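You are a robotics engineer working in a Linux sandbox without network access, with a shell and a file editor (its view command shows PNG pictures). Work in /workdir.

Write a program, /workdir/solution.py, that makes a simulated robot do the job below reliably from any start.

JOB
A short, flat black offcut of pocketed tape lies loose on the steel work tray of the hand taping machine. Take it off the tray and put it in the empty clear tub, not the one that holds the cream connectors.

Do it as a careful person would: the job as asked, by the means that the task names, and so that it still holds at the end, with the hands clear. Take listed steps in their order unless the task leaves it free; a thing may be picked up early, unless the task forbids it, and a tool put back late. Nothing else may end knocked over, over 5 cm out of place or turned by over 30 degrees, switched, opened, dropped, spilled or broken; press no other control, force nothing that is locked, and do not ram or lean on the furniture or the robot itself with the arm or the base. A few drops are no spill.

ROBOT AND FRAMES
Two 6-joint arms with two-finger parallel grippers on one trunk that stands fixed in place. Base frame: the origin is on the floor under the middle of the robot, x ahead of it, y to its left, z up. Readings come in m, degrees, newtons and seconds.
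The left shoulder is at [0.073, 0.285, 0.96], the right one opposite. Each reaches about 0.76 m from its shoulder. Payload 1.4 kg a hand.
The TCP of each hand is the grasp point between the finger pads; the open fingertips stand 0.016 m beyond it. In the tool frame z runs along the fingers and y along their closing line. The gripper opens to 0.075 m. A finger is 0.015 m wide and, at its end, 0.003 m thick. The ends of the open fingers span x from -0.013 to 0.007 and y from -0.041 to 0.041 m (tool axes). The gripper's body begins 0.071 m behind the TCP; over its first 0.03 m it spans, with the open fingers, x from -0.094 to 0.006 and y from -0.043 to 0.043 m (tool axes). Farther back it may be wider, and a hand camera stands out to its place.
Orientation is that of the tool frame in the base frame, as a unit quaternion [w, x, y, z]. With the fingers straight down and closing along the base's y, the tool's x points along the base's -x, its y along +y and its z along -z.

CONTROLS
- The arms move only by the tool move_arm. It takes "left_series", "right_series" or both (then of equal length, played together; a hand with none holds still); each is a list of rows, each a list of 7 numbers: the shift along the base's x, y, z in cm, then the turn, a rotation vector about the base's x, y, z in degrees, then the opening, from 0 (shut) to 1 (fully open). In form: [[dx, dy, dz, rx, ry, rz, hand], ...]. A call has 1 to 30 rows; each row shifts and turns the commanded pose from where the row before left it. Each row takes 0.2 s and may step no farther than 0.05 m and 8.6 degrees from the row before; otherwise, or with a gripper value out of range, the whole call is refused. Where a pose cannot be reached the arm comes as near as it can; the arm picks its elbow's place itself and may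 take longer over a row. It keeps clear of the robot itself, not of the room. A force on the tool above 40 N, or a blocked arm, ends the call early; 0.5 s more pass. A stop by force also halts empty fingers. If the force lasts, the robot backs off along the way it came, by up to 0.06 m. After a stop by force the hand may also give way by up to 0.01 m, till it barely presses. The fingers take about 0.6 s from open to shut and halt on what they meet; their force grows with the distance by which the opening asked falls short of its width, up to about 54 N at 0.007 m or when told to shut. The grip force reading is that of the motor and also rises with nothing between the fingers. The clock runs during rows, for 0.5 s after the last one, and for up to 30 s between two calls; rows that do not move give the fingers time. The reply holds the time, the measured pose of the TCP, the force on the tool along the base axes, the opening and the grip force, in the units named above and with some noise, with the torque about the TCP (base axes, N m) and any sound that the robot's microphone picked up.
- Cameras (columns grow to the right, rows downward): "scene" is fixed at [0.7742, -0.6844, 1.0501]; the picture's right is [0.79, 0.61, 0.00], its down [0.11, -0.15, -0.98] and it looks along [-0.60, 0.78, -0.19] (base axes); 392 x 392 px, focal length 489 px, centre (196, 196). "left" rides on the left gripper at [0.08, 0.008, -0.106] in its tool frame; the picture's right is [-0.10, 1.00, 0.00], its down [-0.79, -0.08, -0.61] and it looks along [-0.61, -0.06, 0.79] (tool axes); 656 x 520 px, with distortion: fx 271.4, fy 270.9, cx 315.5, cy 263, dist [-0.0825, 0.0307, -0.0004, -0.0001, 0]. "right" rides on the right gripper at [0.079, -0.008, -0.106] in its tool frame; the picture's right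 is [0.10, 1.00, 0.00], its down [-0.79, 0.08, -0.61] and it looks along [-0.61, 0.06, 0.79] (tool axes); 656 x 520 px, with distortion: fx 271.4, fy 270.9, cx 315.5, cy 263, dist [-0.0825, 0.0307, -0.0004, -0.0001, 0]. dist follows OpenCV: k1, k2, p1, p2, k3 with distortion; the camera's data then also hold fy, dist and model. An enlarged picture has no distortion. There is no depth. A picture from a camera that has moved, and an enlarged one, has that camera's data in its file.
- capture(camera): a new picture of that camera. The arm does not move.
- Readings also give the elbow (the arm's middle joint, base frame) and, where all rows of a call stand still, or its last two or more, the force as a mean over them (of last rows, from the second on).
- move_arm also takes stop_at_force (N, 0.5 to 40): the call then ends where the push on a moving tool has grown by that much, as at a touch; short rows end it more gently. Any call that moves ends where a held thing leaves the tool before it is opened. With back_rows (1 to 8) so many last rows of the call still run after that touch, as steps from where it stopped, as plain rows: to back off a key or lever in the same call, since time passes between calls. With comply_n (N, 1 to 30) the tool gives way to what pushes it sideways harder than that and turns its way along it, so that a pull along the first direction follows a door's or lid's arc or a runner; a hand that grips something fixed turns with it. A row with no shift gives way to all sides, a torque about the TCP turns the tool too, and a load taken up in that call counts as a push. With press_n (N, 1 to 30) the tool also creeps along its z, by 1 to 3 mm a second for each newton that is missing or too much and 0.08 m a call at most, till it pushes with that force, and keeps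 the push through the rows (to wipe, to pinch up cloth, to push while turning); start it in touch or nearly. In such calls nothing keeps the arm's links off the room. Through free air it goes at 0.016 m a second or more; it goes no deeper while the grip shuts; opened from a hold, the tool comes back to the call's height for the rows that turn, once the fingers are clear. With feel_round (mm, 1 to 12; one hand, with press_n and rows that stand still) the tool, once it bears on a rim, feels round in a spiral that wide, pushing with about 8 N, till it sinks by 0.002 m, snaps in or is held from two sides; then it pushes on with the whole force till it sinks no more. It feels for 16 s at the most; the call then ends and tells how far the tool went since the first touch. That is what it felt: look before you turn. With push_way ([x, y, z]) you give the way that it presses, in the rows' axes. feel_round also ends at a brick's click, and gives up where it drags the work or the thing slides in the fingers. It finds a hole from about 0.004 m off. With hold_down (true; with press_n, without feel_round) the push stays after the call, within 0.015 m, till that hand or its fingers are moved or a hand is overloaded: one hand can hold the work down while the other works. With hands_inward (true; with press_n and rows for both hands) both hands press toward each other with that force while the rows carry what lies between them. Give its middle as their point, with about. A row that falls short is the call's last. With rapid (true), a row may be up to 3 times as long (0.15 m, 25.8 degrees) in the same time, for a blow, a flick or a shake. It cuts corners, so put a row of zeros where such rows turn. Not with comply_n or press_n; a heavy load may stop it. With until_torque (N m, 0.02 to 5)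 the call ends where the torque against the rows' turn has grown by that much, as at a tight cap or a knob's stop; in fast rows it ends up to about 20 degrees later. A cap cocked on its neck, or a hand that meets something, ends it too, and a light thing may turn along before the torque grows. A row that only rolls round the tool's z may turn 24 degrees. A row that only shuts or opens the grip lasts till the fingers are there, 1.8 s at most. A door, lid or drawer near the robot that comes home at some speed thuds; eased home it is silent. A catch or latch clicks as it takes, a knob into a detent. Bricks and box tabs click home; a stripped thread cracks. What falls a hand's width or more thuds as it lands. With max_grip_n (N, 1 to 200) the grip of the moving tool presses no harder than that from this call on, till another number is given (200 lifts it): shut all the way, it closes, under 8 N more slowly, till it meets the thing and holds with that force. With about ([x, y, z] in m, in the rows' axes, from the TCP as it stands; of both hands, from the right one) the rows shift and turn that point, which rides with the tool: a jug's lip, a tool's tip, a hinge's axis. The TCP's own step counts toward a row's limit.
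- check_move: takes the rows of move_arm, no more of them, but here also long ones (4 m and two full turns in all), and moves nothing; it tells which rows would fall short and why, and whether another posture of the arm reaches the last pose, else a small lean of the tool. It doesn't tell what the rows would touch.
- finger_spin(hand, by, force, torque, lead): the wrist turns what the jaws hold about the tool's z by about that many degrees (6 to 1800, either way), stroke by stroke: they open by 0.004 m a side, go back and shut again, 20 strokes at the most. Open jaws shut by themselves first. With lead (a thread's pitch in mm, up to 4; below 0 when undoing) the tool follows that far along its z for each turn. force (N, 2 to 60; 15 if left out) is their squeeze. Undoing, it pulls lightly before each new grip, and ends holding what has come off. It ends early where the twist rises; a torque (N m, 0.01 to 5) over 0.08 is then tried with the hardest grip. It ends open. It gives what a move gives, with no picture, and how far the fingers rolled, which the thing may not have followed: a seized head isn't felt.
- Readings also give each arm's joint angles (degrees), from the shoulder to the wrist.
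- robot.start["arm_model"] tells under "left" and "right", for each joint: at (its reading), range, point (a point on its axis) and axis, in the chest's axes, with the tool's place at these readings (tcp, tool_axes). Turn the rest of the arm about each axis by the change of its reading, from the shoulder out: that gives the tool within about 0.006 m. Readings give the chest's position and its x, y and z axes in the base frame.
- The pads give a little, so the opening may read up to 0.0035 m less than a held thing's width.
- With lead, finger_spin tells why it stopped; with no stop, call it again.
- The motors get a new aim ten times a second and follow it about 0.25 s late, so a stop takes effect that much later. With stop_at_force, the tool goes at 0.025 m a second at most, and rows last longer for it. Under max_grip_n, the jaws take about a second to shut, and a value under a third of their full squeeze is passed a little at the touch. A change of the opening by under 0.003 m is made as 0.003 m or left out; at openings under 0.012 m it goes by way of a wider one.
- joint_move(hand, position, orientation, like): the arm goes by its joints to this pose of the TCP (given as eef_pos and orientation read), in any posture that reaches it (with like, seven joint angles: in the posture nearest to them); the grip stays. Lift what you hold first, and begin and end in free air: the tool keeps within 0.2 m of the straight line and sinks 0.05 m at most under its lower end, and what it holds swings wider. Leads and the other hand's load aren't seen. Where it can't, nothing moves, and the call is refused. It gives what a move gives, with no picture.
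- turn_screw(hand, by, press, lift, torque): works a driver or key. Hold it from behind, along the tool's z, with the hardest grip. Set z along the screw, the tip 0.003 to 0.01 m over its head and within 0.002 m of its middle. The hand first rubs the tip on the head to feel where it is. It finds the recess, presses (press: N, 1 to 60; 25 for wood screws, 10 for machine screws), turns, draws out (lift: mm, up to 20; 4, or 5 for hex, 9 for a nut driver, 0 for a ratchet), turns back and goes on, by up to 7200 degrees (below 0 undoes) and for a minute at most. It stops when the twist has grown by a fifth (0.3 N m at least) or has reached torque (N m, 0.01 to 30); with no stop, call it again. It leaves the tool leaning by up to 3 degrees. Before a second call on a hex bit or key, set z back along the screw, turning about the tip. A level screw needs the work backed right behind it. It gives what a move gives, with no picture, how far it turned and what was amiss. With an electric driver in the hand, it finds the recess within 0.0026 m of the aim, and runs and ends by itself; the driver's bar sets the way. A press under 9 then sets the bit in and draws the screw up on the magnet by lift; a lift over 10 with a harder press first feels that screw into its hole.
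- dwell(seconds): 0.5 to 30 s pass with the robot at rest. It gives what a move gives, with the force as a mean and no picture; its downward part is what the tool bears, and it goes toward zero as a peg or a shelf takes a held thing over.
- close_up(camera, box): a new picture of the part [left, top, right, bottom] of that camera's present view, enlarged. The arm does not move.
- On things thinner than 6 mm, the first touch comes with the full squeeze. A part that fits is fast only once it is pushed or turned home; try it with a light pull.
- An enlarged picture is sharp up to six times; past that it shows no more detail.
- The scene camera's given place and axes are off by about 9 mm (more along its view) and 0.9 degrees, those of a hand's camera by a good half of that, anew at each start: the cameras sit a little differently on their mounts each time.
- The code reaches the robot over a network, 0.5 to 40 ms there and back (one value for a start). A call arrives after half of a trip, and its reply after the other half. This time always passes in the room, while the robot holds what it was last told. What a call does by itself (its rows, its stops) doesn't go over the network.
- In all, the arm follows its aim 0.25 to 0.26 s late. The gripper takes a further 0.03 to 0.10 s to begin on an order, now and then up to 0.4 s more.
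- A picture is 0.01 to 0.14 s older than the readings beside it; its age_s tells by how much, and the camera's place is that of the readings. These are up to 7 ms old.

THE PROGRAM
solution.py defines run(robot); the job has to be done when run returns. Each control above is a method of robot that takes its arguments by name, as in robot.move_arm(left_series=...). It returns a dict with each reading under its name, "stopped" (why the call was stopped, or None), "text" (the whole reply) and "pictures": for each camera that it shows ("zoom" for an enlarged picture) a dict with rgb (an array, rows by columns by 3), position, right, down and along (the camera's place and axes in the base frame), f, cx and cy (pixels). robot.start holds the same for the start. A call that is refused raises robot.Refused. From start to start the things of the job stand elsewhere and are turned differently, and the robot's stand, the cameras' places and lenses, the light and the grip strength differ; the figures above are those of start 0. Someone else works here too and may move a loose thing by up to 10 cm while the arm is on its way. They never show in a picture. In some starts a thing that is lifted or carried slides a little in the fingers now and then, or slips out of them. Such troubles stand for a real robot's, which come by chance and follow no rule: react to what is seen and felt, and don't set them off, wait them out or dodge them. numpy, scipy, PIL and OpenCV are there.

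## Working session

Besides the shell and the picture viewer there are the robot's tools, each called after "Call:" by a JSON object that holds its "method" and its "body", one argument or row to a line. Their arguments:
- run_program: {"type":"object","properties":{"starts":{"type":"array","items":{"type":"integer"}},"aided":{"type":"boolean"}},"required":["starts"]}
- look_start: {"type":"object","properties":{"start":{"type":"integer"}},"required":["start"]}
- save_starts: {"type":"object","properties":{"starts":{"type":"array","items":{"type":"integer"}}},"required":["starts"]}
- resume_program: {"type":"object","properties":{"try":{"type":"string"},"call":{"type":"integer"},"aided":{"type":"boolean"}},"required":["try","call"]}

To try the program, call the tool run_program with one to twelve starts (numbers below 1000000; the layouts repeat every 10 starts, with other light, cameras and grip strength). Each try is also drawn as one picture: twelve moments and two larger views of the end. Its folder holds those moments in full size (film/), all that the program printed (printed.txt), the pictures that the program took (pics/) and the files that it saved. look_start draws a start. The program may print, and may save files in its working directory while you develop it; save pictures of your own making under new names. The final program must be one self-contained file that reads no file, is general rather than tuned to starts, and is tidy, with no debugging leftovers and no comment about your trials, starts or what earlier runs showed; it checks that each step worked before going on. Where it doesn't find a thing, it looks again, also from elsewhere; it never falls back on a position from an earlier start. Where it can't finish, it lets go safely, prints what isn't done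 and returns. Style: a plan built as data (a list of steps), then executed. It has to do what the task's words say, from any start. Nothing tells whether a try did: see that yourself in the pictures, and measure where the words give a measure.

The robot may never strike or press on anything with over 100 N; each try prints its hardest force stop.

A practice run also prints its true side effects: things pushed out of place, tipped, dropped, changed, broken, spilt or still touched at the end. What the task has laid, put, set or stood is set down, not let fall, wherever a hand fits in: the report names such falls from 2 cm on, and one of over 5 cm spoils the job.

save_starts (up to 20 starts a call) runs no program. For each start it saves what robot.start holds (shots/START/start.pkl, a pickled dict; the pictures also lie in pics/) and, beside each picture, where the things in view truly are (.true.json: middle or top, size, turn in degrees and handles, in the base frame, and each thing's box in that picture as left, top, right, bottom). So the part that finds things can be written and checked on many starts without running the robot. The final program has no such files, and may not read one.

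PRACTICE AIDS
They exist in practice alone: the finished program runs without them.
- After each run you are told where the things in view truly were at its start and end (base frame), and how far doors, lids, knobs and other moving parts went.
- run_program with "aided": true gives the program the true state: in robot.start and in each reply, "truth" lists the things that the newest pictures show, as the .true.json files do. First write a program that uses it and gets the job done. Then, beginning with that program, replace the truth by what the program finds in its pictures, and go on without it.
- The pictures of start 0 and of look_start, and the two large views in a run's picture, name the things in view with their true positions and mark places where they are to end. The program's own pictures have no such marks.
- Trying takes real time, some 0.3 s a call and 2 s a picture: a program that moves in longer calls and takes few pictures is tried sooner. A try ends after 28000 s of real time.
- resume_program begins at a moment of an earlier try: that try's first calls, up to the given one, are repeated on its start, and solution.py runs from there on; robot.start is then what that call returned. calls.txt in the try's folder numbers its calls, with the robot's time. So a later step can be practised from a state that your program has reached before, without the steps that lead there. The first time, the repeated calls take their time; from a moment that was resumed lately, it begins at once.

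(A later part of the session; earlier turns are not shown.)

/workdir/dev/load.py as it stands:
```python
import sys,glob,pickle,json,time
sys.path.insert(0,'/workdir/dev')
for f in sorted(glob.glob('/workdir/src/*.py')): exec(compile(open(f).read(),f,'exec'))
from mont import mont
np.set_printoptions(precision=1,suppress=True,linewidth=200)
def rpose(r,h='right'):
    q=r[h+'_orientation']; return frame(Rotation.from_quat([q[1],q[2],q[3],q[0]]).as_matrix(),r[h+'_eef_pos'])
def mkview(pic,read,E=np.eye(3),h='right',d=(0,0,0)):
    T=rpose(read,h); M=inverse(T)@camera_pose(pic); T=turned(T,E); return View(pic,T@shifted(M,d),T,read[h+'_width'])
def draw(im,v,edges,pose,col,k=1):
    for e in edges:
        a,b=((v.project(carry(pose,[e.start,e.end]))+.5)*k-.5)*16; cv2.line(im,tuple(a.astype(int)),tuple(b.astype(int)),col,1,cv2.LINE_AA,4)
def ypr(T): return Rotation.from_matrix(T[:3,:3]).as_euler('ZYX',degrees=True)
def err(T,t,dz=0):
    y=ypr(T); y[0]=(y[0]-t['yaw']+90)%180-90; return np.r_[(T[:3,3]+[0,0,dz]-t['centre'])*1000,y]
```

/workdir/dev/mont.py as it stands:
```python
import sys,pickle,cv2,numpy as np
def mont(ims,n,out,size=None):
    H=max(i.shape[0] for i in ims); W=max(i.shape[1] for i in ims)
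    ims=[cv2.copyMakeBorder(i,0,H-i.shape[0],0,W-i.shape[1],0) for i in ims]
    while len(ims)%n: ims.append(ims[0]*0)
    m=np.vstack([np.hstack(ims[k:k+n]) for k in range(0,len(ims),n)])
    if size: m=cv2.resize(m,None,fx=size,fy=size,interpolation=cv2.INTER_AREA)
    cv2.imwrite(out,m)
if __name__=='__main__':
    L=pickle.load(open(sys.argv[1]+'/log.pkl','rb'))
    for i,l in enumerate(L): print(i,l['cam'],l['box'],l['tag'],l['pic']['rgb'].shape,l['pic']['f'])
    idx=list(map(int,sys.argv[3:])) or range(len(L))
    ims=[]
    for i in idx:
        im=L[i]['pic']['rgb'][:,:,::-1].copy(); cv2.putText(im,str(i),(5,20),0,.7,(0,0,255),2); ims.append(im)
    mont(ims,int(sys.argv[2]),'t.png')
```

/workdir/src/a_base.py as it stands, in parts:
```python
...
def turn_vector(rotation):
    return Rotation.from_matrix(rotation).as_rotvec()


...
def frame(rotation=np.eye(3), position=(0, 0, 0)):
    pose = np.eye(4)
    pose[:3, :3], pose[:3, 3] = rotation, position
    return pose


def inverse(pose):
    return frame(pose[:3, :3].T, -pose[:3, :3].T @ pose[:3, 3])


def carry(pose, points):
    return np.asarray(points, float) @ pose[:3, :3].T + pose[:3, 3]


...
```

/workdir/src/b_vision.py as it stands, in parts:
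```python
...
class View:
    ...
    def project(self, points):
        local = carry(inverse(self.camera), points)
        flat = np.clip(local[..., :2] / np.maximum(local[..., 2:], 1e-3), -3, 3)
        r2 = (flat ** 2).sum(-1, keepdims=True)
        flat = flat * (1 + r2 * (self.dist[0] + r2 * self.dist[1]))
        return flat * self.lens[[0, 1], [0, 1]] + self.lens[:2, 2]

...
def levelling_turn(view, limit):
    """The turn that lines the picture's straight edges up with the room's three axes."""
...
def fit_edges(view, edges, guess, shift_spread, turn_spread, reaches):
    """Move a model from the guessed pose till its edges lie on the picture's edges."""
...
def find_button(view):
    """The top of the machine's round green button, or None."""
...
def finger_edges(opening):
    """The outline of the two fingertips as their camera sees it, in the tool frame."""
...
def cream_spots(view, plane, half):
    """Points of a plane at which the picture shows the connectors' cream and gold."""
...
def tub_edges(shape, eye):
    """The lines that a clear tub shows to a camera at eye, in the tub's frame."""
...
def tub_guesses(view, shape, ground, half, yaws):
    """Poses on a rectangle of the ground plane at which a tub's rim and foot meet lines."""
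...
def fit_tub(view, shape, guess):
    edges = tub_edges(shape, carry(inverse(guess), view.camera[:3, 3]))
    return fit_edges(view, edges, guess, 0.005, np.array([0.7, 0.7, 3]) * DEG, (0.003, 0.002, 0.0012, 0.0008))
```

View /workdir/t.png

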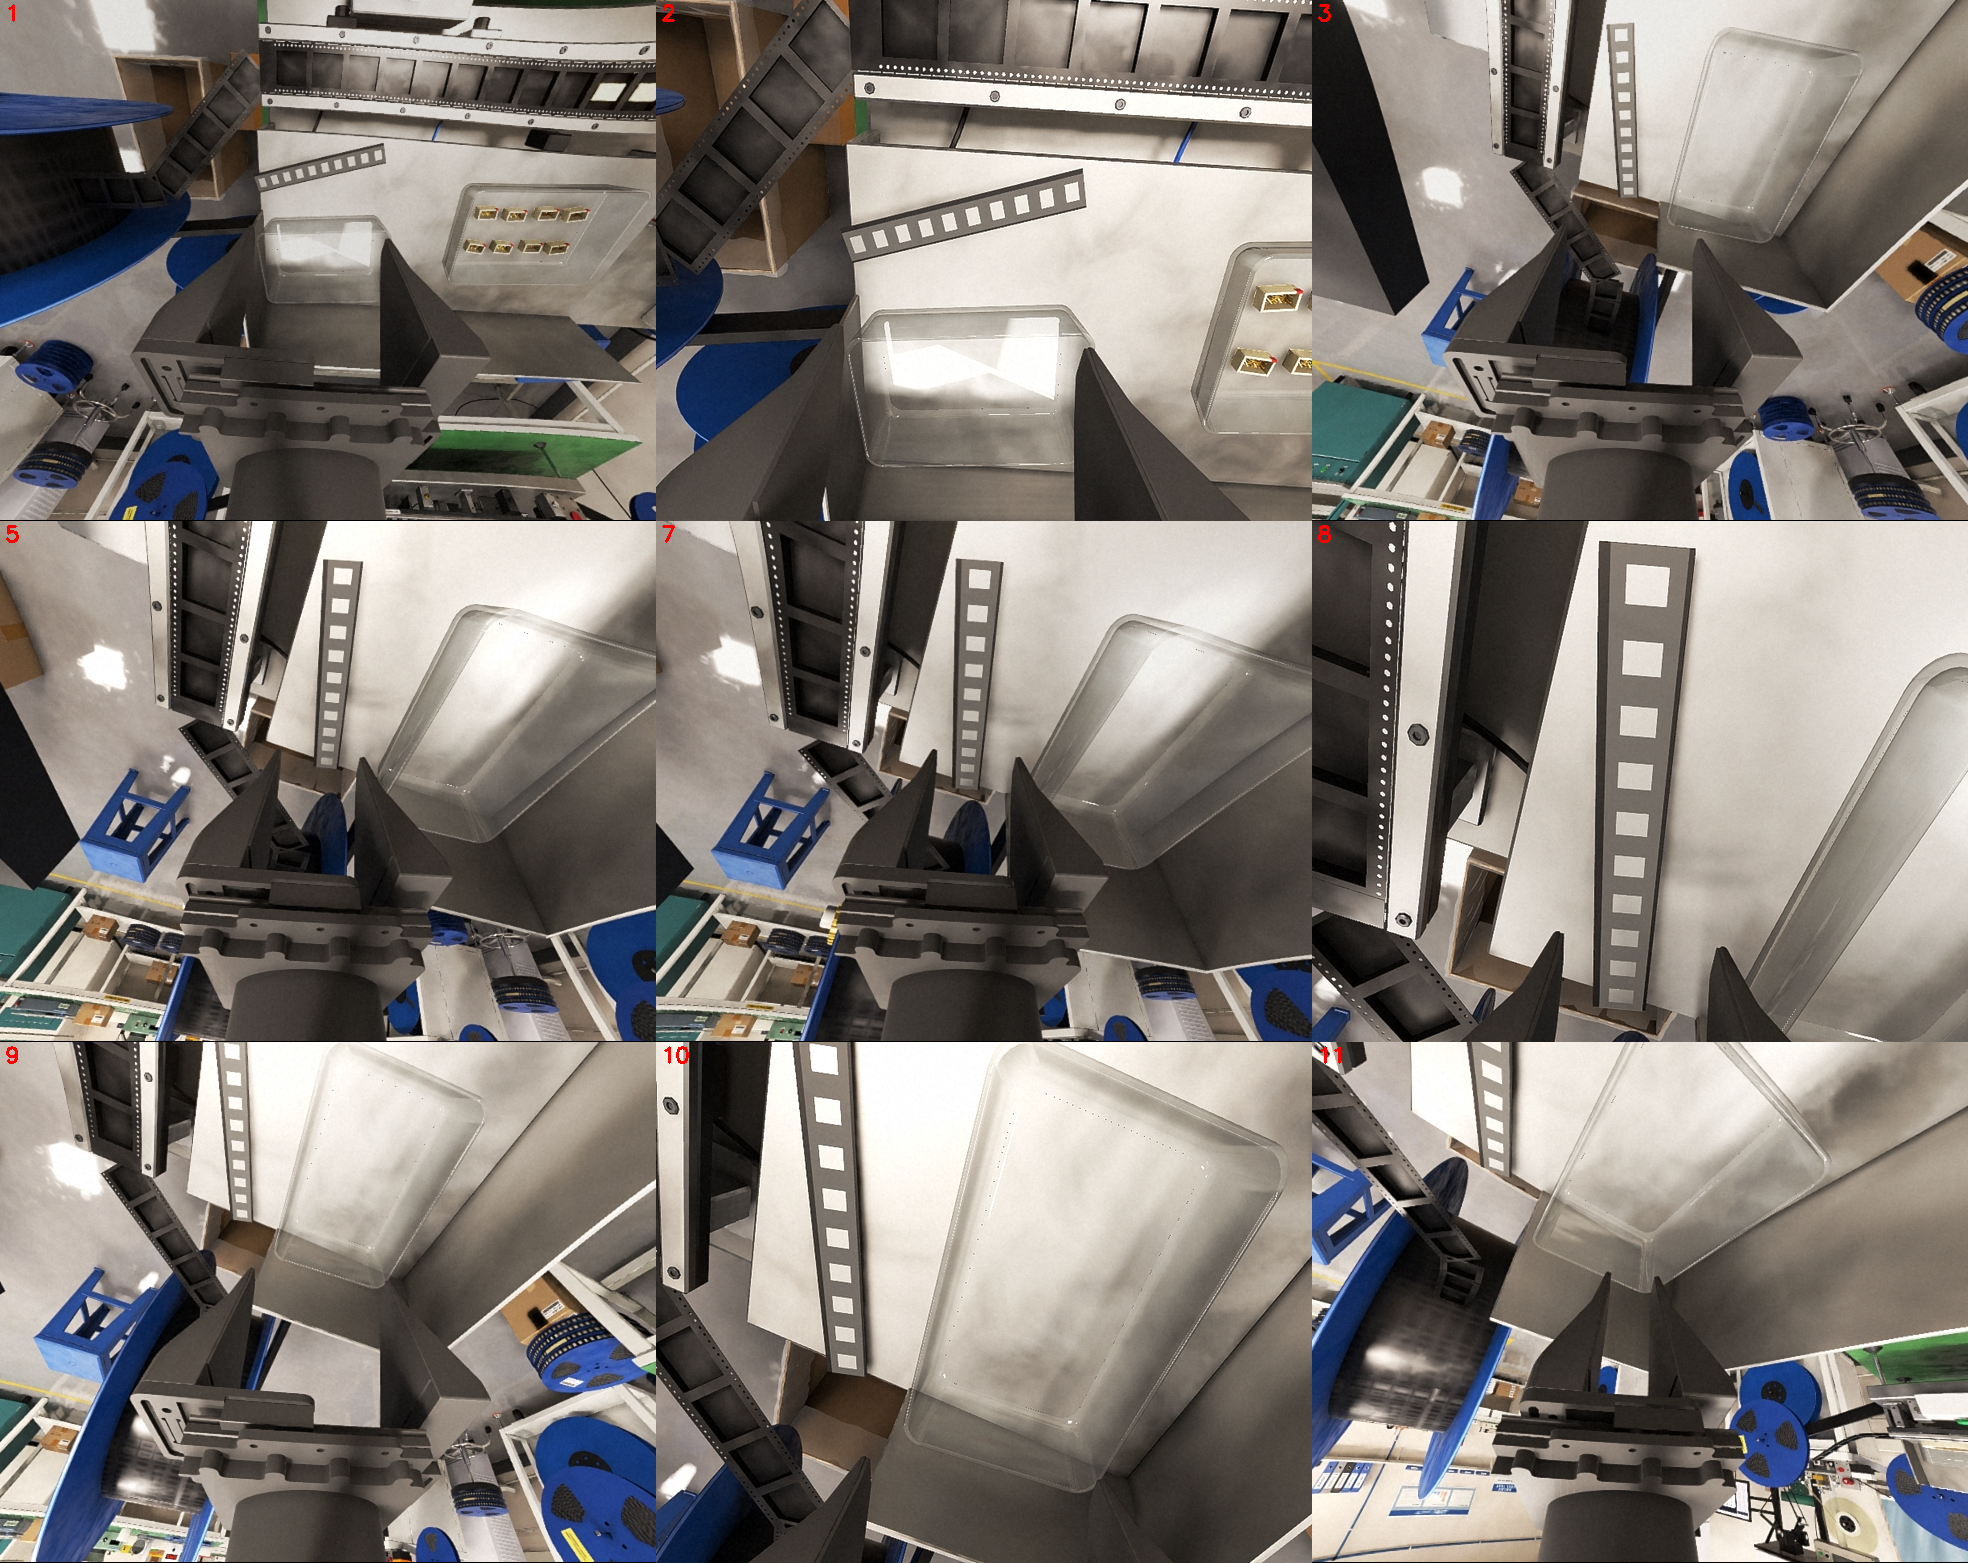

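View /workdir/start0/pics/000_right.png

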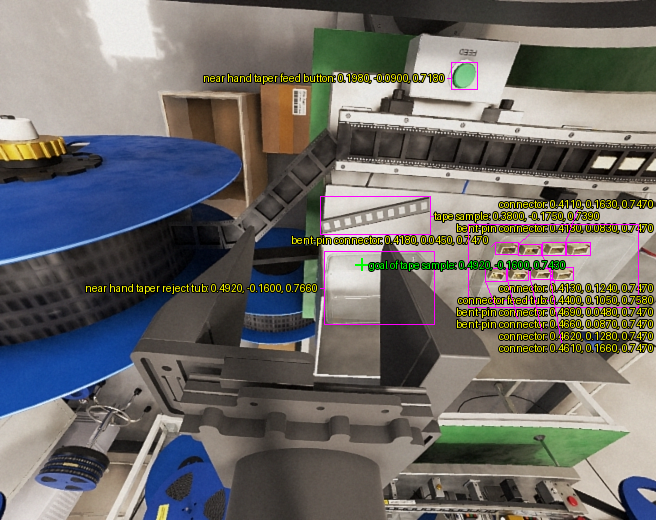

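```bash
cd /workdir && cat > dev/t2.py <<'EOF'
exec(open('/workdir/dev/load.py').read())
ims=[]
for st in (0,2,3,5,8,9):
    L=pickle.load(open(f'runs/007_start{st}/log.pkl','rb')); s=pickle.load(open(f'shots/{st}/start.pkl','rb'))
    th={}
    for l in L:
        for t in l['truth'] or []: th[t['name']]=t
    v=mkview(s['pictures']['right'],s); E=levelling_turn(v,8*DEG); b=find_button(mkview(s['pictures']['right'],s,E))
    tub=th['near hand taper reject tub']
    for i in map(int,sys.argv[1:]):
        l=L[i]; v=mkview(l['pic'],l['read'],E); t0=time.time()
        ground=frame(position=b+[.30,.05,.014])
        G=tub_guesses(v,EMPTY_TUB,ground,(.06,.15),np.arange(60,121,3)*DEG); t1=time.time()
        F=[fit_tub(v,EMPTY_TUB,g) for g in G[:5]]; f=max(F,key=lambda f:f.score); t2=time.time()
        print(st,i,err(f.pose,tub,.03),[(round(x.score,2),round(x.seen,2)) for x in F],round(t1-t0,2),round(t2-t1,2))
        im=v.rgb[:,:,::-1].copy(); draw(im,v,tub_edges(EMPTY_TUB,carry(inverse(f.pose),v.camera[:3,3])),f.pose,(0,0,255))
        for p in v.project(cream_spots(v,frame(position=b+TRAY.mean(0)+[0,0,.02]),(.13,.26))): im[int(p[1]),int(p[0])]=(255,0,255)
        ims.append(im)
mont(ims,3,'t.png')
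EOF
python3 dev/t2.py 1 2 3 4 9 10 11 12 13 14 15
```

```text
0 1 [ 1.2 14.2 -9.5 -0.1  0.1  0.4] [(np.float64(0.23), np.float64(0.83)), (np.float64(0.23), np.float64(0.8)), (np.float64(0.26), np.float64(0.86)), (np.float64(0.24), np.float64(0.8)), (np.float64(0.23), np.float64(0.83))] 0.57 0.11
0 2 [ 0.1 17.2 -7.7 -0.6 -0.5  0.8] [(np.float64(0.38), np.float64(0.86)), (np.float64(0.39), np.float64(0.83)), (np.float64(0.4), np.float64(0.83)), (np.float64(0.29), np.float64(0.83)), (np.float64(0.28), np.float64(0.78))] 0.52 0.1
0 3 [ 2.6 -2.1 -6.7  0.1  0.   0. ] [(np.float64(0.35), np.float64(0.97)), (np.float64(0.37), np.float64(0.97)), (np.float64(0.35), np.float64(0.94)), (np.float64(0.21), np.float64(1.0)), (np.float64(0.29), np.float64(0.94))] 0.54 0.1
0 4 [ 2.5 -2.1 -5.9 -0.2 -0.1  0. ] [(np.float64(0.48), np.float64(0.94)), (np.float64(0.49), np.float64(0.97)), (np.float64(0.48), np.float64(0.94)), (np.float64(0.36), np.float64(0.94)), (np.float64(0.24), np.float64(0.94))] 0.51 0.12
0 9 [ 3.2 -0.9 -6.8 -0.9 -0.1 -0. ] [(np.float64(0.43), np.float64(0.94)), (np.float64(0.43), np.float64(0.94)), (np.float64(0.19), np.float64(0.92)), (np.float64(0.24), np.float64(0.94)), (np.float64(0.39), np.float64(0.94))] 0.53 0.11
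0 10 [ 3.5 -0.9 -6.4 -0.7 -0.2 -0.1] [(np.float64(0.52), np.float64(0.94)), (np.float64(0.52), np.float64(0.94)), (np.float64(0.46), np.float64(0.94)), (np.float64(0.18), np.float64(0.86)), (np.float64(0.26), np.float64(0.89))] 0.51 0.12
0 11 [ 4.5  2.4 -3.5 -0.1 -0.4  0.5] [(np.float64(0.43), np.float64(0.78)), (np.float64(0.37), np.float64(0.79)), (np.float64(0.42), np.float64(0.76)), (np.float64(0.35), np.float64(0.76)), (np.float64(0.39), np.float64(0.76))] 0.48 0.11
0 12 [ 3.4  5.9 -2.8  0.2 -0.3  0.8] [(np.float64(0.56), np.float64(0.72)), (np.float64(0.39), np.float64(0.67)), (np.float64(0.47), np.float64(0.7)), (np.float64(0.37), np.float64(0.76)), (np.float64(0.48), np.float64(0.73))] 0.52 0.1
0 13 [ 3.1  6.3 -8.6 -0.6  0.   0.3] [(np.float64(0.33), np.float64(0.92)), (np.float64(0.33), np.float64(0.92)), (np.float64(0.32), np.float64(0.92)), (np.float64(0.33), np.float64(0.92)), (np.float64(0.19), np.float64(0.87))] 0.52 0.1
0 14 [-10.2  23.1  -8.8   0.2   0.2  -0.3] [(np.float64(0.2), np.float64(0.88)), (np.float64(0.31), np.float64(0.87)), (np.float64(0.19), np.float64(0.85)), (np.float64(0.32), np.float64(0.89)), (np.float64(0.12), np.float64(0.83))] 0.51 0.1
0 15 [-10.1  23.5  -9.6  -0.4   0.2  -0.8] [(np.float64(0.3), np.float64(0.89)), (np.float64(0.45), np.float64(0.89)), (np.float64(0.25), np.float64(0.87)), (np.float64(0.37), np.float64(0.89)), (np.float64(0.24), np.float64(0.78))] 0.51 0.1
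2 1 [ 7.3 44.2  2.1 -0.5 -0.3  0.2] [(np.float64(0.18), np.float64(0.87)), (np.float64(0.23), np.float64(0.87)), (np.float64(0.17), np.float64(0.88)), (np.float64(0.2), np.float64(0.87)), (np.float64(0.23), np.float64(1.0))] 0.5 0.11
2 2 [ 9.7 19.2  0.7  1.2 -0.4 -0.4] [(np.float64(0.44), np.float64(0.87)), (np.float64(0.45), np.float64(0.87)), (np.float64(0.45), np.float64(0.87)), (np.float64(0.46), np.float64(0.88)), (np.float64(0.17), np.float64(0.92))] 0.5 0.1
2 3 [ 9.9  4.5  4.2 -1.2  0.2 -0.2] [(np.float64(0.27), np.float64(0.94)), (np.float64(0.26), np.float64(0.94)), (np.float64(0.28), np.float64(0.94)), (np.float64(0.27), np.float64(0.94)), (np.float64(0.16), np.float64(1.0))] 0.52 0.1
2 4 [10.4  4.8  4.1 -0.2  0.   0.1] [(np.float64(0.45), np.float64(0.94)), (np.float64(0.44), np.float64(0.94)), (np.float64(0.44), np.float64(0.94)), (np.float64(0.22), np.float64(1.0)), (np.float64(0.44), np.float64(0.94))] 0.55 0.11
2 9 [12.6  6.7  5.7 -1.   0.4  0.3] [(np.float64(0.32), np.float64(0.97)), (np.float64(0.32), np.float64(0.97)), (np.float64(0.32), np.float64(0.97)), (np.float64(0.31), np.float64(0.97)), (np.float64(0.27), np.float64(0.75))] 0.54 0.11
2 10 [11.4  7.5  7.4 -1.8  0.4 -0. ] [(np.float64(0.4), np.float64(0.97)), (np.float64(0.39), np.float64(0.97)), (np.float64(0.4), np.float64(0.97)), (np.float64(0.41), np.float64(0.94)), (np.float64(0.3), np.float64(0.74))] 0.56 0.09
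2 11 [26.3 15.4  1.  -0.6  0.2  0.2] [(np.float64(0.31), np.float64(0.87)), (np.float64(0.25), np.float64(0.84)), (np.float64(0.33), np.float64(0.8)), (np.float64(0.21), np.float64(0.87)), (np.float64(0.29), np.float64(0.76))] 0.48 0.11
2 12 [25.6 14.8  1.6 -0.2  0.1  0.4] [(np.float64(0.34), np.float64(0.84)), (np.float64(0.27), np.float64(0.84)), (np.float64(0.29), np.float64(0.78)), (np.float64(0.26), np.float64(0.87)), (np.float64(0.36), np.float64(0.83))] 0.52 0.1
2 13 [12.4 13.   6.1  1.8 -0.3  0.1] [(np.float64(0.23), np.float64(0.92)), (np.float64(0.23), np.float64(0.92)), (np.float64(0.22), np.float64(0.92)), (np.float64(0.26), np.float64(0.92)), (np.float64(0.12), np.float64(0.92))] 0.54 0.1
2 14 [ 1.4 19.8  3.4  1.1 -0.2 -0.1] [(np.float64(0.26), np.float64(0.92)), (np.float64(0.28), np.float64(0.89)), (np.float64(0.28), np.float64(0.92)), (np.float64(0.16), np.float64(1.0)), (np.float64(0.13), np.float64(1.0))] 0.52 0.11
2 15 [-0.1 19.7  4.3 -1.4 -0.   0.4] [(np.float64(0.47), np.float64(0.89)), (np.float64(0.5), np.float64(0.89)), (np.float64(0.47), np.float64(0.89)), (np.float64(0.2), np.float64(1.0)), (np.float64(0.24), np.float64(0.97))] 0.57 0.1
3 1 [ 1.1 -6.6 -0.6  0.1  0.1  0. ] [(np.float64(0.25), np.float64(0.87)), (np.float64(0.24), np.float64(0.87)), (np.float64(0.16), np.float64(1.0)), (np.float64(0.23), np.float64(0.84)), (np.float64(0.17), np.float64(0.92))] 0.51 0.1
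3 2 [ 3.2 -5.3 -2.3  0.   0.2  0.4] [(np.float64(0.43), np.float64(0.84)), (np.float64(0.42), np.float64(0.84)), (np.float64(0.41), np.float64(0.65)), (np.float64(0.42), np.float64(0.84)), (np.float64(0.2), np.float64(0.83))] 0.51 0.1
3 3 [-6.7  2.2 -4.  -0.6  0.2  0.2] [(np.float64(0.33), np.float64(1.0)), (np.float64(0.32), np.float64(1.0)), (np.float64(0.33), np.float64(1.0)), (np.float64(0.17), np.float64(1.0)), (np.float64(0.27), np.float64(0.86))] 0.47 0.1
3 4 [-6.7  2.  -3.7 -0.6  0.1  0.1] [(np.float64(0.47), np.float64(1.0)), (np.float64(0.47), np.float64(1.0)), (np.float64(0.46), np.float64(1.0)), (np.float64(0.27), np.float64(1.0)), (np.float64(0.27), np.float64(1.0))] 0.5 0.1
3 9 [-6.4  0.8 -4.4  0.6  0.1  0.4] [(np.float64(0.33), np.float64(0.92)), (np.float64(0.34), np.float64(0.92)), (np.float64(0.32), np.float64(0.92)), (np.float64(0.15), np.float64(0.97)), (np.float64(0.19), np.float64(0.89))] 0.5 0.1
3 10 [-6.6  0.4 -3.5  0.6 -0.1  0.7] [(np.float64(0.49), np.float64(0.92)), (np.float64(0.43), np.float64(0.92)), (np.float64(0.49), np.float64(0.92)), (np.float64(0.23), np.float64(0.97)), (np.float64(0.21), np.float64(0.97))] 0.52 0.11
3 11 [-6.8  0.8 -0.7  2.  -0.3  0.4] [(np.float64(0.46), np.float64(0.87)), (np.float64(0.44), np.float64(0.82)), (np.float64(0.46), np.float64(0.83)), (np.float64(0.27), np.float64(0.78)), (np.float64(0.34), np.float64(0.63))] 0.52 0.1
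3 12 [-7.3  1.1 -0.6  1.  -0.2  0.7] [(np.float64(0.51), np.float64(0.87)), (np.float64(0.48), np.float64(0.82)), (np.float64(0.5), np.float64(0.82)), (np.float64(0.31), np.float64(0.8)), (np.float64(0.33), np.float64(0.53))] 0.5 0.1
3 13 [-2.9 -5.3 -0.2  0.6 -0.   0.1] [(np.float64(0.27), np.float64(0.92)), (np.float64(0.28), np.float64(0.92)), (np.float64(0.29), np.float64(0.92)), (np.float64(0.16), np.float64(0.92)), (np.float64(0.18), np.float64(0.92))] 0.5 0.1
3 14 [ 6.1  0.8  0.7  0.9  0.  -0. ] [(np.float64(0.33), np.float64(1.0)), (np.float64(0.31), np.float64(1.0)), (np.float64(0.33), np.float64(1.0)), (np.float64(0.21), np.float64(1.0)), (np.float64(0.24), np.float64(1.0))] 0.52 0.1
3 15 [ 6.9  1.6 -0.3  0.2 -0.   0.4] [(np.float64(0.52), np.float64(1.0)), (np.float64(0.52), np.float64(1.0)), (np.float64(0.26), np.float64(1.0)), (np.float64(0.53), np.float64(1.0)), (np.float64(0.29), np.float64(1.0))] 0.51 0.11
5 1 [ 1.6  3.8 -1.   0.9  0.   0.3] [(np.float64(0.17), np.float64(0.86)), (np.float64(0.15), np.float64(0.89)), (np.float64(0.19), np.float64(0.86)), (np.float64(0.19), np.float64(1.0)), (np.float64(0.14), np.float64(0.89))] 0.53 0.11
5 2 [ 5.3  5.  -5.2  0.6 -0.   0.5] [(np.float64(0.45), np.float64(0.86)), (np.float64(0.46), np.float64(0.86)), (np.float64(0.17), np.float64(0.88)), (np.float64(0.46), np.float64(0.86)), (np.float64(0.19), np.float64(0.86))] 0.53 0.1
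5 3 [-3.1 -1.1 -2.1 -2.2  0.1 -0.1] [(np.float64(0.25), np.float64(0.97)), (np.float64(0.24), np.float64(0.97)), (np.float64(0.27), np.float64(0.97)), (np.float64(0.28), np.float64(0.97)), (np.float64(0.2), np.float64(0.94))] 0.49 0.1
5 4 [-3.5 -0.9 -0.8 -0.6 -0.1 -0. ] [(np.float64(0.4), np.float64(0.97)), (np.float64(0.39), np.float64(0.97)), (np.float64(0.38), np.float64(0.97)), (np.float64(0.17), np.float64(0.94)), (np.float64(0.38), np.float64(0.97))] 0.48 0.09
5 9 [-0.7 -1.6  1.7  1.9 -0.2  0.4] [(np.float64(0.31), np.float64(0.9)), (np.float64(0.32), np.float64(0.91)), (np.float64(0.31), np.float64(0.9)), (np.float64(0.37), np.float64(0.92)), (np.float64(0.18), np.float64(0.94))] 0.46 0.09
5 10 [ 0.  -0.   0.7  0.9 -0.4  0.2] [(np.float64(0.38), np.float64(0.9)), (np.float64(0.37), np.float64(0.9)), (np.float64(0.43), np.float64(0.92)), (np.float64(0.38), np.float64(0.9)), (np.float64(0.23), np.float64(0.94))] 0.48 0.1
5 11 [-1.   0.7 -0.3 -1.8  0.   0.7] [(np.float64(0.42), np.float64(0.8)), (np.float64(0.4), np.float64(0.78)), (np.float64(0.46), np.float64(0.8)), (np.float64(0.37), np.float64(0.84)), (np.float64(0.4), np.float64(0.78))] 0.48 0.09
5 12 [-0.9  0.3 -0.3 -1.8  0.1  0.7] [(np.float64(0.47), np.float64(0.8)), (np.float64(0.44), np.float64(0.78)), (np.float64(0.51), np.float64(0.81)), (np.float64(0.46), np.float64(0.81)), (np.float64(0.42), np.float64(0.78))] 0.48 0.11
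5 13 [ 6.  -1.2  0.2  0.9 -0.2  0.1] [(np.float64(0.28), np.float64(0.94)), (np.float64(0.29), np.float64(0.94)), (np.float64(0.29), np.float64(0.92)), (np.float64(0.22), np.float64(0.92)), (np.float64(0.23), np.float64(0.92))] 0.52 0.1
5 14 [ 6.5 15.   0.8 -1.2  0.1  0.2] [(np.float64(0.29), np.float64(0.76)), (np.float64(0.28), np.float64(0.76)), (np.float64(0.29), np.float64(0.78)), (np.float64(0.24), np.float64(0.61)), (np.float64(0.24), np.float64(0.61))] 0.5 0.11
5 15 [ 5.1 14.1  2.4  0.5 -0.  -0. ] [(np.float64(0.39), np.float64(0.78)), (np.float64(0.45), np.float64(0.76)), (np.float64(0.38), np.float64(0.78)), (np.float64(0.38), np.float64(0.62)), (np.float64(0.16), np.float64(0.83))] 0.54 0.1
8 1 [10.4  1.  -1.9  6.6 -0.3  0.6] [(np.float64(0.2), np.float64(0.92)), (np.float64(0.17), np.float64(0.92)), (np.float64(0.21), np.float64(0.92)), (np.float64(0.23), np.float64(0.94)), (np.float64(0.23), np.float64(0.92))] 0.52 0.1
8 2 [ 5.1 -0.6 -0.3  0.4  0.6  0.1] [(np.float64(0.5), np.float64(0.92)), (np.float64(0.5), np.float64(0.92)), (np.float64(0.44), np.float64(0.92)), (np.float64(0.51), np.float64(0.92)), (np.float64(0.42), np.float64(0.92))] 0.51 0.1
8 3 [ 3.9 -2.5  1.7  3.1 -0.3 -0.3] [(np.float64(0.33), np.float64(1.0)), (np.float64(0.32), np.float64(1.0)), (np.float64(0.32), np.float64(1.0)), (np.float64(0.34), np.float64(1.0)), (np.float64(0.18), np.float64(1.0))] 0.53 0.11
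8 4 [ 5.2 -2.2 -0.6  0.1 -0.   0. ] [(np.float64(0.53), np.float64(1.0)), (np.float64(0.53), np.float64(1.0)), (np.float64(0.52), np.float64(1.0)), (np.float64(0.27), np.float64(1.0)), (np.float64(0.49), np.float64(1.0))] 0.51 0.09
8 9 [ 1.6 -0.5 -1.   1.6 -0.1 -0.3] [(np.float64(0.4), np.float64(0.87)), (np.float64(0.39), np.float64(0.87)), (np.float64(0.39), np.float64(0.84)), (np.float64(0.19), np.float64(0.97)), (np.float64(0.37), np.float64(0.87))] 0.48 0.1
8 10 [ 2.4 -0.2  0.   1.  -0.1 -0.3] [(np.float64(0.51), np.float64(0.87)), (np.float64(0.51), np.float64(0.87)), (np.float64(0.49), np.float64(0.87)), (np.float64(0.26), np.float64(0.97)), (np.float64(0.5), np.float64(0.87))] 0.49 0.1
8 11 [ 1.4 -2.6 -0.7  1.7  0.2  0.6] [(np.float64(0.46), np.float64(0.81)), (np.float64(0.46), np.float64(0.81)), (np.float64(0.42), np.float64(0.83)), (np.float64(0.46), np.float64(0.83)), (np.float64(0.2), np.float64(0.88))] 0.52 0.1
8 12 [ 2.2 -3.6 -1.4 -0.1  0.6  1.1] [(np.float64(0.48), np.float64(0.81)), (np.float64(0.47), np.float64(0.81)), (np.float64(0.42), np.float64(0.8)), (np.float64(0.5), np.float64(0.85)), (np.float64(0.41), np.float64(0.83))] 0.56 0.12
8 13 [ 7.9 -3.4  0.4  1.4 -0.1 -0.1] [(np.float64(0.32), np.float64(0.92)), (np.float64(0.31), np.float64(0.92)), (np.float64(0.32), np.float64(0.92)), (np.float64(0.17), np.float64(0.92)), (np.float64(0.17), np.float64(0.92))] 0.52 0.09
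8 14 [ 2.1 -6.7  1.6  1.4  0.2 -0.2] [(np.float64(0.4), np.float64(0.72)), (np.float64(0.41), np.float64(0.72)), (np.float64(0.38), np.float64(0.72)), (np.float64(0.34), np.float64(0.57)), (np.float64(0.38), np.float64(0.72))] 0.5 0.11
8 15 [ 3.3 -5.6  0.1  1.4  0.4  0.5] [(np.float64(0.63), np.float64(0.72)), (np.float64(0.64), np.float64(0.72)), (np.float64(0.61), np.float64(0.72)), (np.float64(0.22), np.float64(0.78)), (np.float64(0.56), np.float64(0.72))] 0.48 0.09
9 1 [ 3.   7.1 -0.8 -0.3 -0.1  0.1] [(np.float64(0.27), np.float64(0.85)), (np.float64(0.23), np.float64(0.82)), (np.float64(0.21), np.float64(0.86)), (np.float64(0.26), np.float64(0.85)), (np.float64(0.21), np.float64(0.86))] 0.49 0.1
9 2 [ 4.4  8.2 -1.8  0.9 -0.2  0.7] [(np.float64(0.47), np.float64(0.86)), (np.float64(0.29), np.float64(0.85)), (np.float64(0.46), np.float64(0.86)), (np.float64(0.28), np.float64(0.86)), (np.float64(0.47), np.float64(0.86))] 0.46 0.09
9 3 [ 7.6 -2.1 -1.9 -0.8  0.3  0.1] [(np.float64(0.36), np.float64(0.94)), (np.float64(0.37), np.float64(0.94)), (np.float64(0.36), np.float64(0.94)), (np.float64(0.35), np.float64(0.94)), (np.float64(0.3), np.float64(0.94))] 0.47 0.1
9 4 [ 7.9 -2.4 -2.3  0.2 -0.2  0.4] [(np.float64(0.51), np.float64(0.94)), (np.float64(0.51), np.float64(0.94)), (np.float64(0.52), np.float64(0.94)), (np.float64(0.42), np.float64(0.94)), (np.float64(0.38), np.float64(0.94))] 0.51 0.11
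9 9 [ 8.7 -1.4 -3.9 -0.2 -0.   0.3] [(np.float64(0.36), np.float64(1.0)), (np.float64(0.36), np.float64(1.0)), (np.float64(0.36), np.float64(1.0)), (np.float64(0.27), np.float64(0.94)), (np.float64(0.29), np.float64(0.88))] 0.51 0.1
9 10 [ 6.9 -0.8 -1.4  1.  -0.6  0.2] [(np.float64(0.43), np.float64(1.0)), (np.float64(0.45), np.float64(1.0)), (np.float64(0.43), np.float64(1.0)), (np.float64(0.48), np.float64(1.0)), (np.float64(0.34), np.float64(0.76))] 0.51 0.1
9 11 [ 7.3 -1.8 -0.7  0.1 -0.4  0.3] [(np.float64(0.47), np.float64(0.81)), (np.float64(0.46), np.float64(0.81)), (np.float64(0.48), np.float64(0.8)), (np.float64(0.17), np.float64(0.89)), (np.float64(0.33), np.float64(0.79))] 0.47 0.09
9 12 [ 7.5 -1.5 -0.9 -0.3 -0.4  0.3] [(np.float64(0.49), np.float64(0.81)), (np.float64(0.47), np.float64(0.81)), (np.float64(0.43), np.float64(0.8)), (np.float64(0.19), np.float64(0.89)), (np.float64(0.45), np.float64(0.81))] 0.47 0.1
9 13 [ 4.1  3.7  2.2 -3.5  0.1 -0.7] [(np.float64(0.3), np.float64(0.94)), (np.float64(0.3), np.float64(0.92)), (np.float64(0.31), np.float64(0.94)), (np.float64(0.34), np.float64(0.92)), (np.float64(0.26), np.float64(0.86))] 0.44 0.09
9 14 [-4.6  8.1 -2.   1.9  0.   0. ] [(np.float64(0.33), np.float64(0.94)), (np.float64(0.3), np.float64(0.91)), (np.float64(0.34), np.float64(0.94)), (np.float64(0.31), np.float64(0.92)), (np.float64(0.34), np.float64(0.94))] 0.46 0.09
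9 15 [-5.2  8.5 -1.7  0.2  0.1  0.2] [(np.float64(0.43), np.float64(0.92)), (np.float64(0.37), np.float64(0.9)), (np.float64(0.45), np.float64(0.94)), (np.float64(0.37), np.float64(0.92)), (np.float64(0.43), np.float64(0.94))] 0.45 0.08
```

```bash
cd /workdir && python3 dev/t2.py 2 10 >/dev/null
```

```text
(no output)
```

View /workdir/t.png

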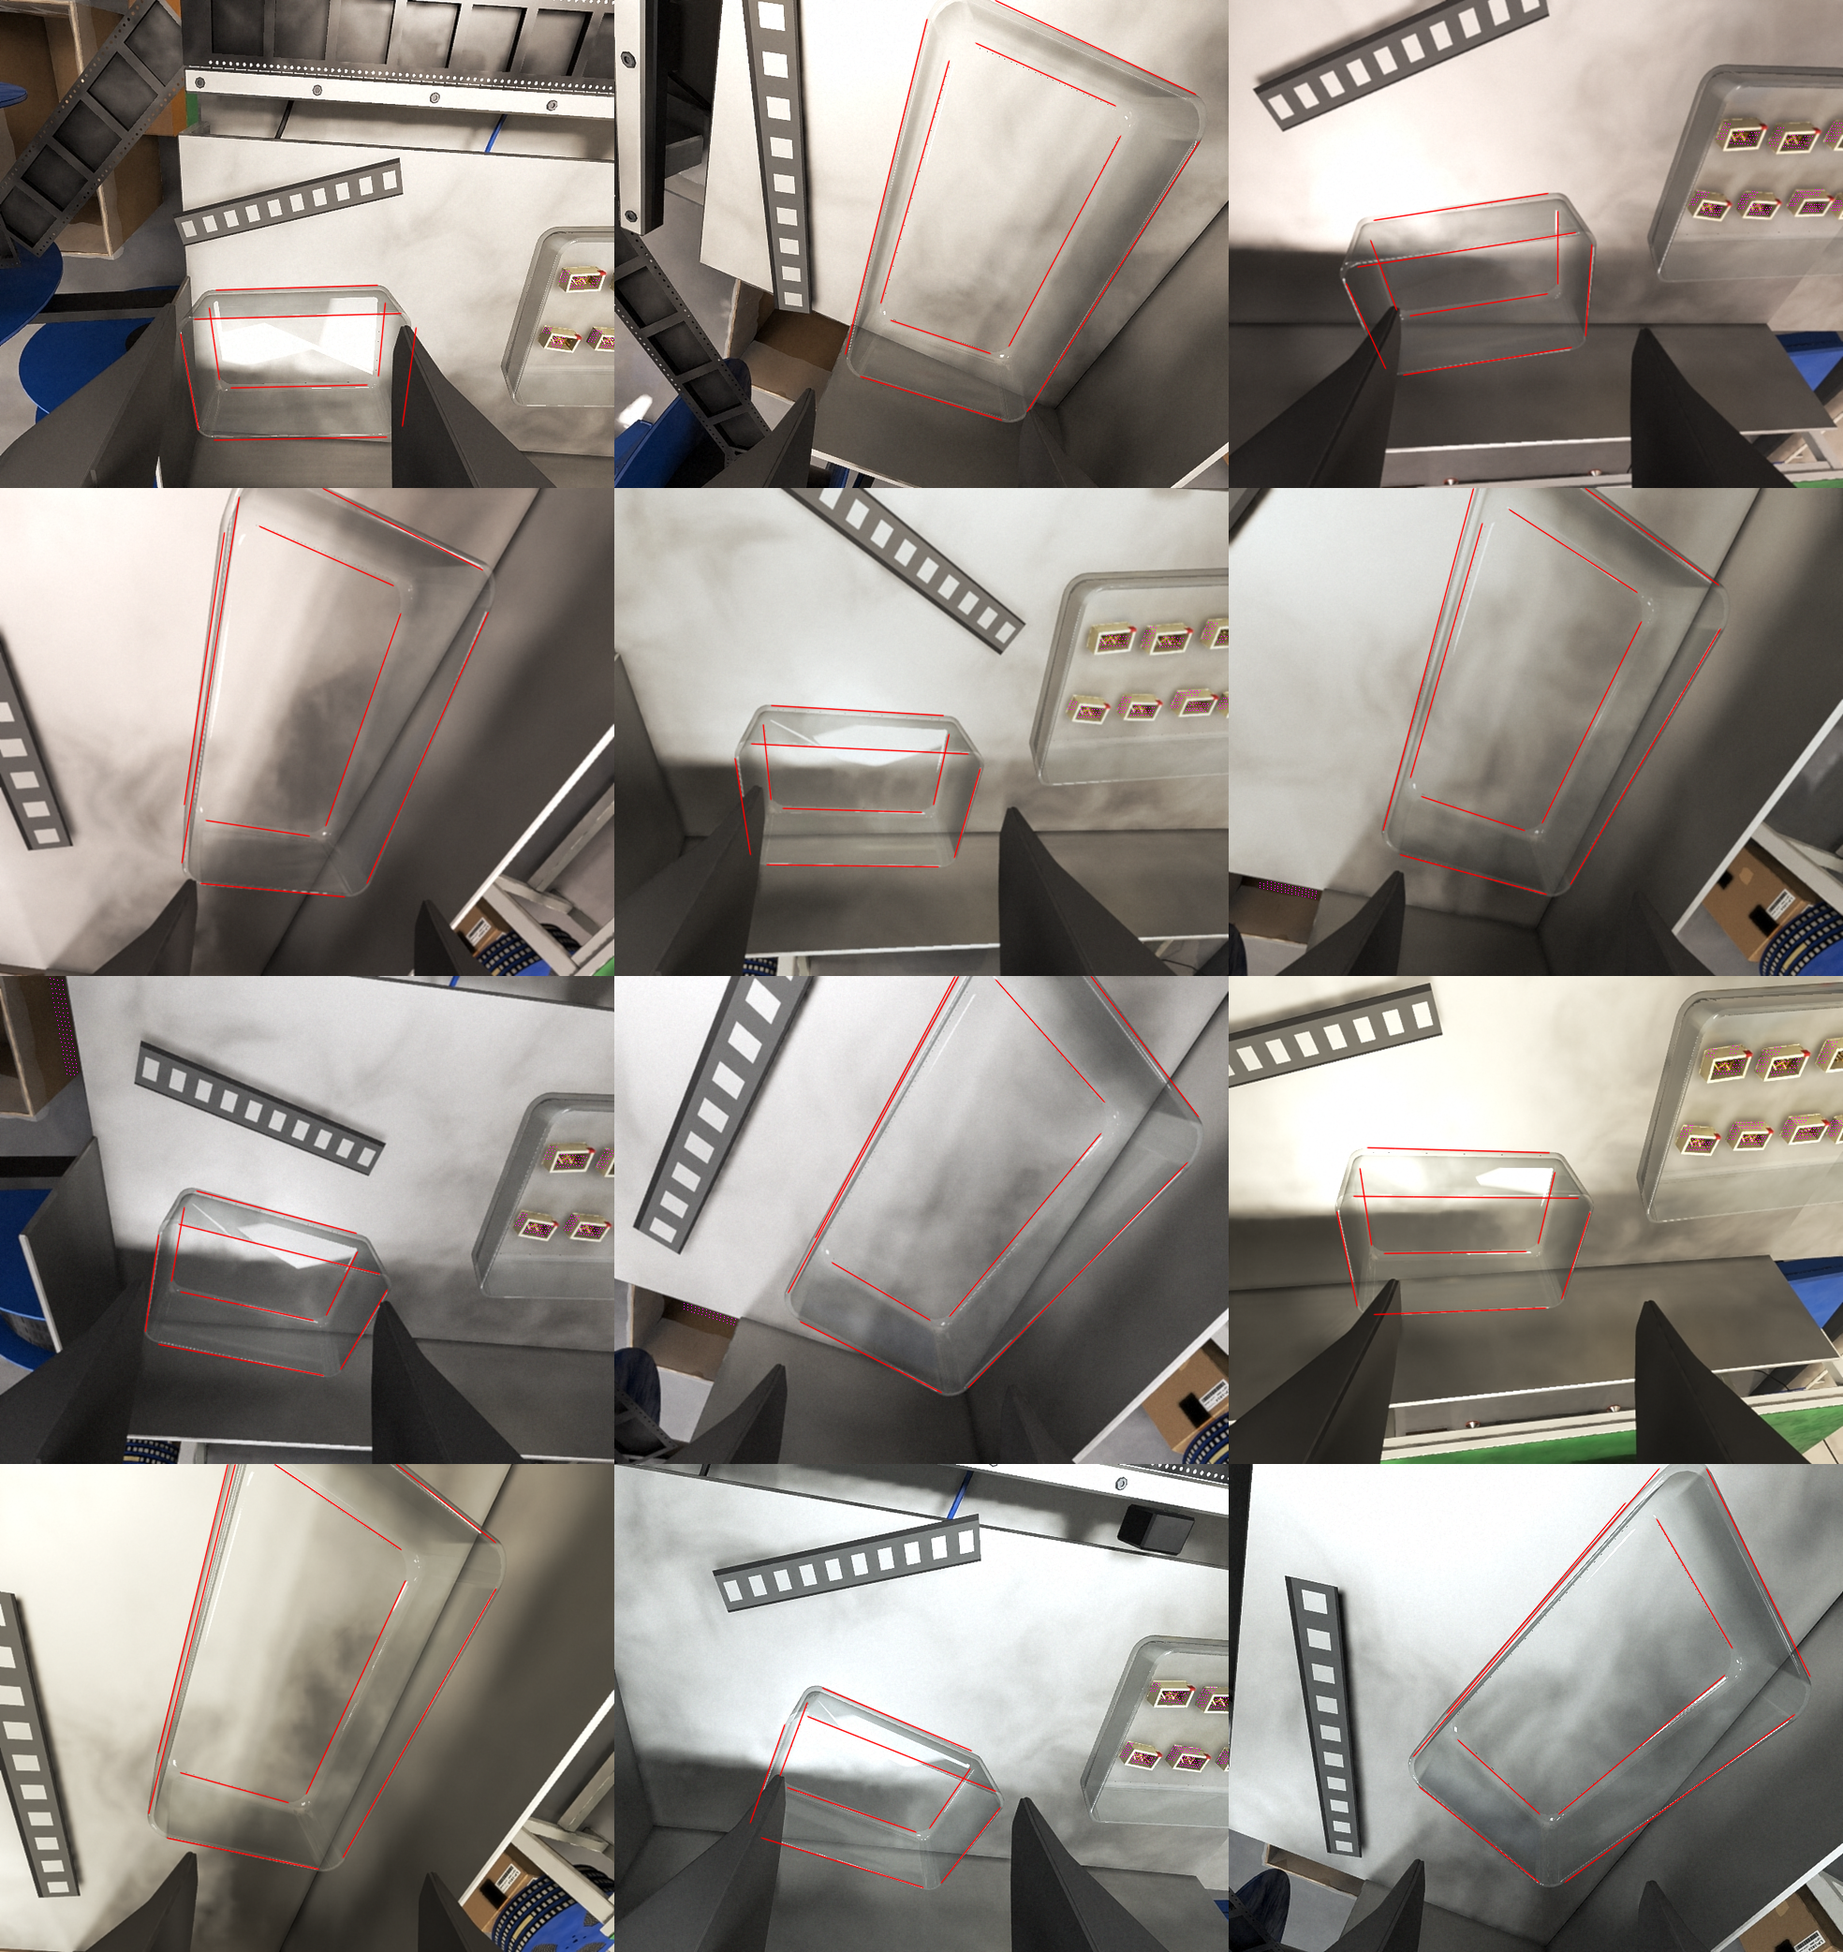

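```bash
cd /workdir && cat > dev/t3.py <<'EOF'
exec(open('/workdir/dev/load.py').read())
ims=[]
for st in (0,2,3,5,8,9):
    L=pickle.load(open(f'runs/007_start{st}/log.pkl','rb')); s=pickle.load(open(f'shots/{st}/start.pkl','rb'))
    v=mkview(s['pictures']['right'],s); E=levelling_turn(v,8*DEG)
    for i in map(int,sys.argv[1:]):
        l=L[i]; v=mkview(l['pic'],l['read'],E); t0=time.time()
        v.hidden[:]=0
        ed=finger_edges(v.opening)
        f=fit_edges(v,ed,v.tool,0.004,0.5*DEG,(0.006,0.004,0.002,0.001,0.0006))
        D=inverse(v.tool)@f.pose
        print(st,i,D[:3,3]*1000,turn_vector(D[:3,:3])/DEG,round(f.score,2),round(f.seen,2))
        k=2
        im=cv2.resize(v.rgb[:,:,::-1],None,fx=k,fy=k); draw(im,v,ed,f.pose,(0,0,255),k);  draw(im,v,ed,v.tool,(0,255,0),k)
        c=(v.project(carry(v.tool,TIP))*k).astype(int)
        im=cv2.copyMakeBorder(im,400,400,400,400,0)
        ims.append(im[c[1]+400-100:c[1]+400+200,c[0]+400-320:c[0]+400+320])
mont(ims,3,'t.png')
EOF
python3 dev/t3.py 2 7 8
```

```text
0 2 [-1.7  0.7  2.8] [ 0.   0.  -0.1] 0.41 1.0
0 7 [-4.4  1.9  5.6] [-0.  0.  0.] 0.78 1.0
0 8 [-4.3  1.9  5.6] [-0.  0.  0.] 0.79 0.88
2 2 [-1.9  3.4  0.9] [ 0.1  0.  -0.2] 0.64 1.0
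2 7 [-1.2  4.1 -0.8] [-0.  0.  0.] 0.8 1.0
2 8 [-1.4  4.1  0. ] [-0.  0.  0.] 0.81 0.88
3 2 [ 2.2 -2.5 -0.1] [ 0.  0. -0.] 0.63 1.0
3 7 [ 2.  -3.9 -0.2] [ 0.1 -0.  -0.1] 0.53 1.0
3 8 [ 1.7 -3.9  0.5] [ 0.1  0.  -0.1] 0.55 0.88
5 2 [-1.9 -5.3  2.6] [-0.   0.   0.1] 0.48 1.0
5 7 [ 1.6 -5.7  3.5] [-0.1  0.   0.2] 0.37 1.0
5 8 [ 3.4 -4.  -1.6] [-0.1 -0.   0.1] 0.32 0.88
8 2 [ 1.6  4.3 -1.4] [-0.   0.  -0.1] 0.73 1.0
8 7 [ 1.   3.3 -1.2] [ 0.   0.  -0.1] 0.8 1.0
8 8 [ 0.8  3.3 -0.5] [ 0.  0. -0.] 0.83 0.88
9 2 [-4.4  2.4  1.1] [-0.2  0.   0.2] 0.66 1.0
9 7 [-3.8  2.9  0.4] [-0.   0.   0.1] 0.81 1.0
9 8 [-4.   2.9  0.9] [-0.   0.   0.1] 0.82 0.88
```

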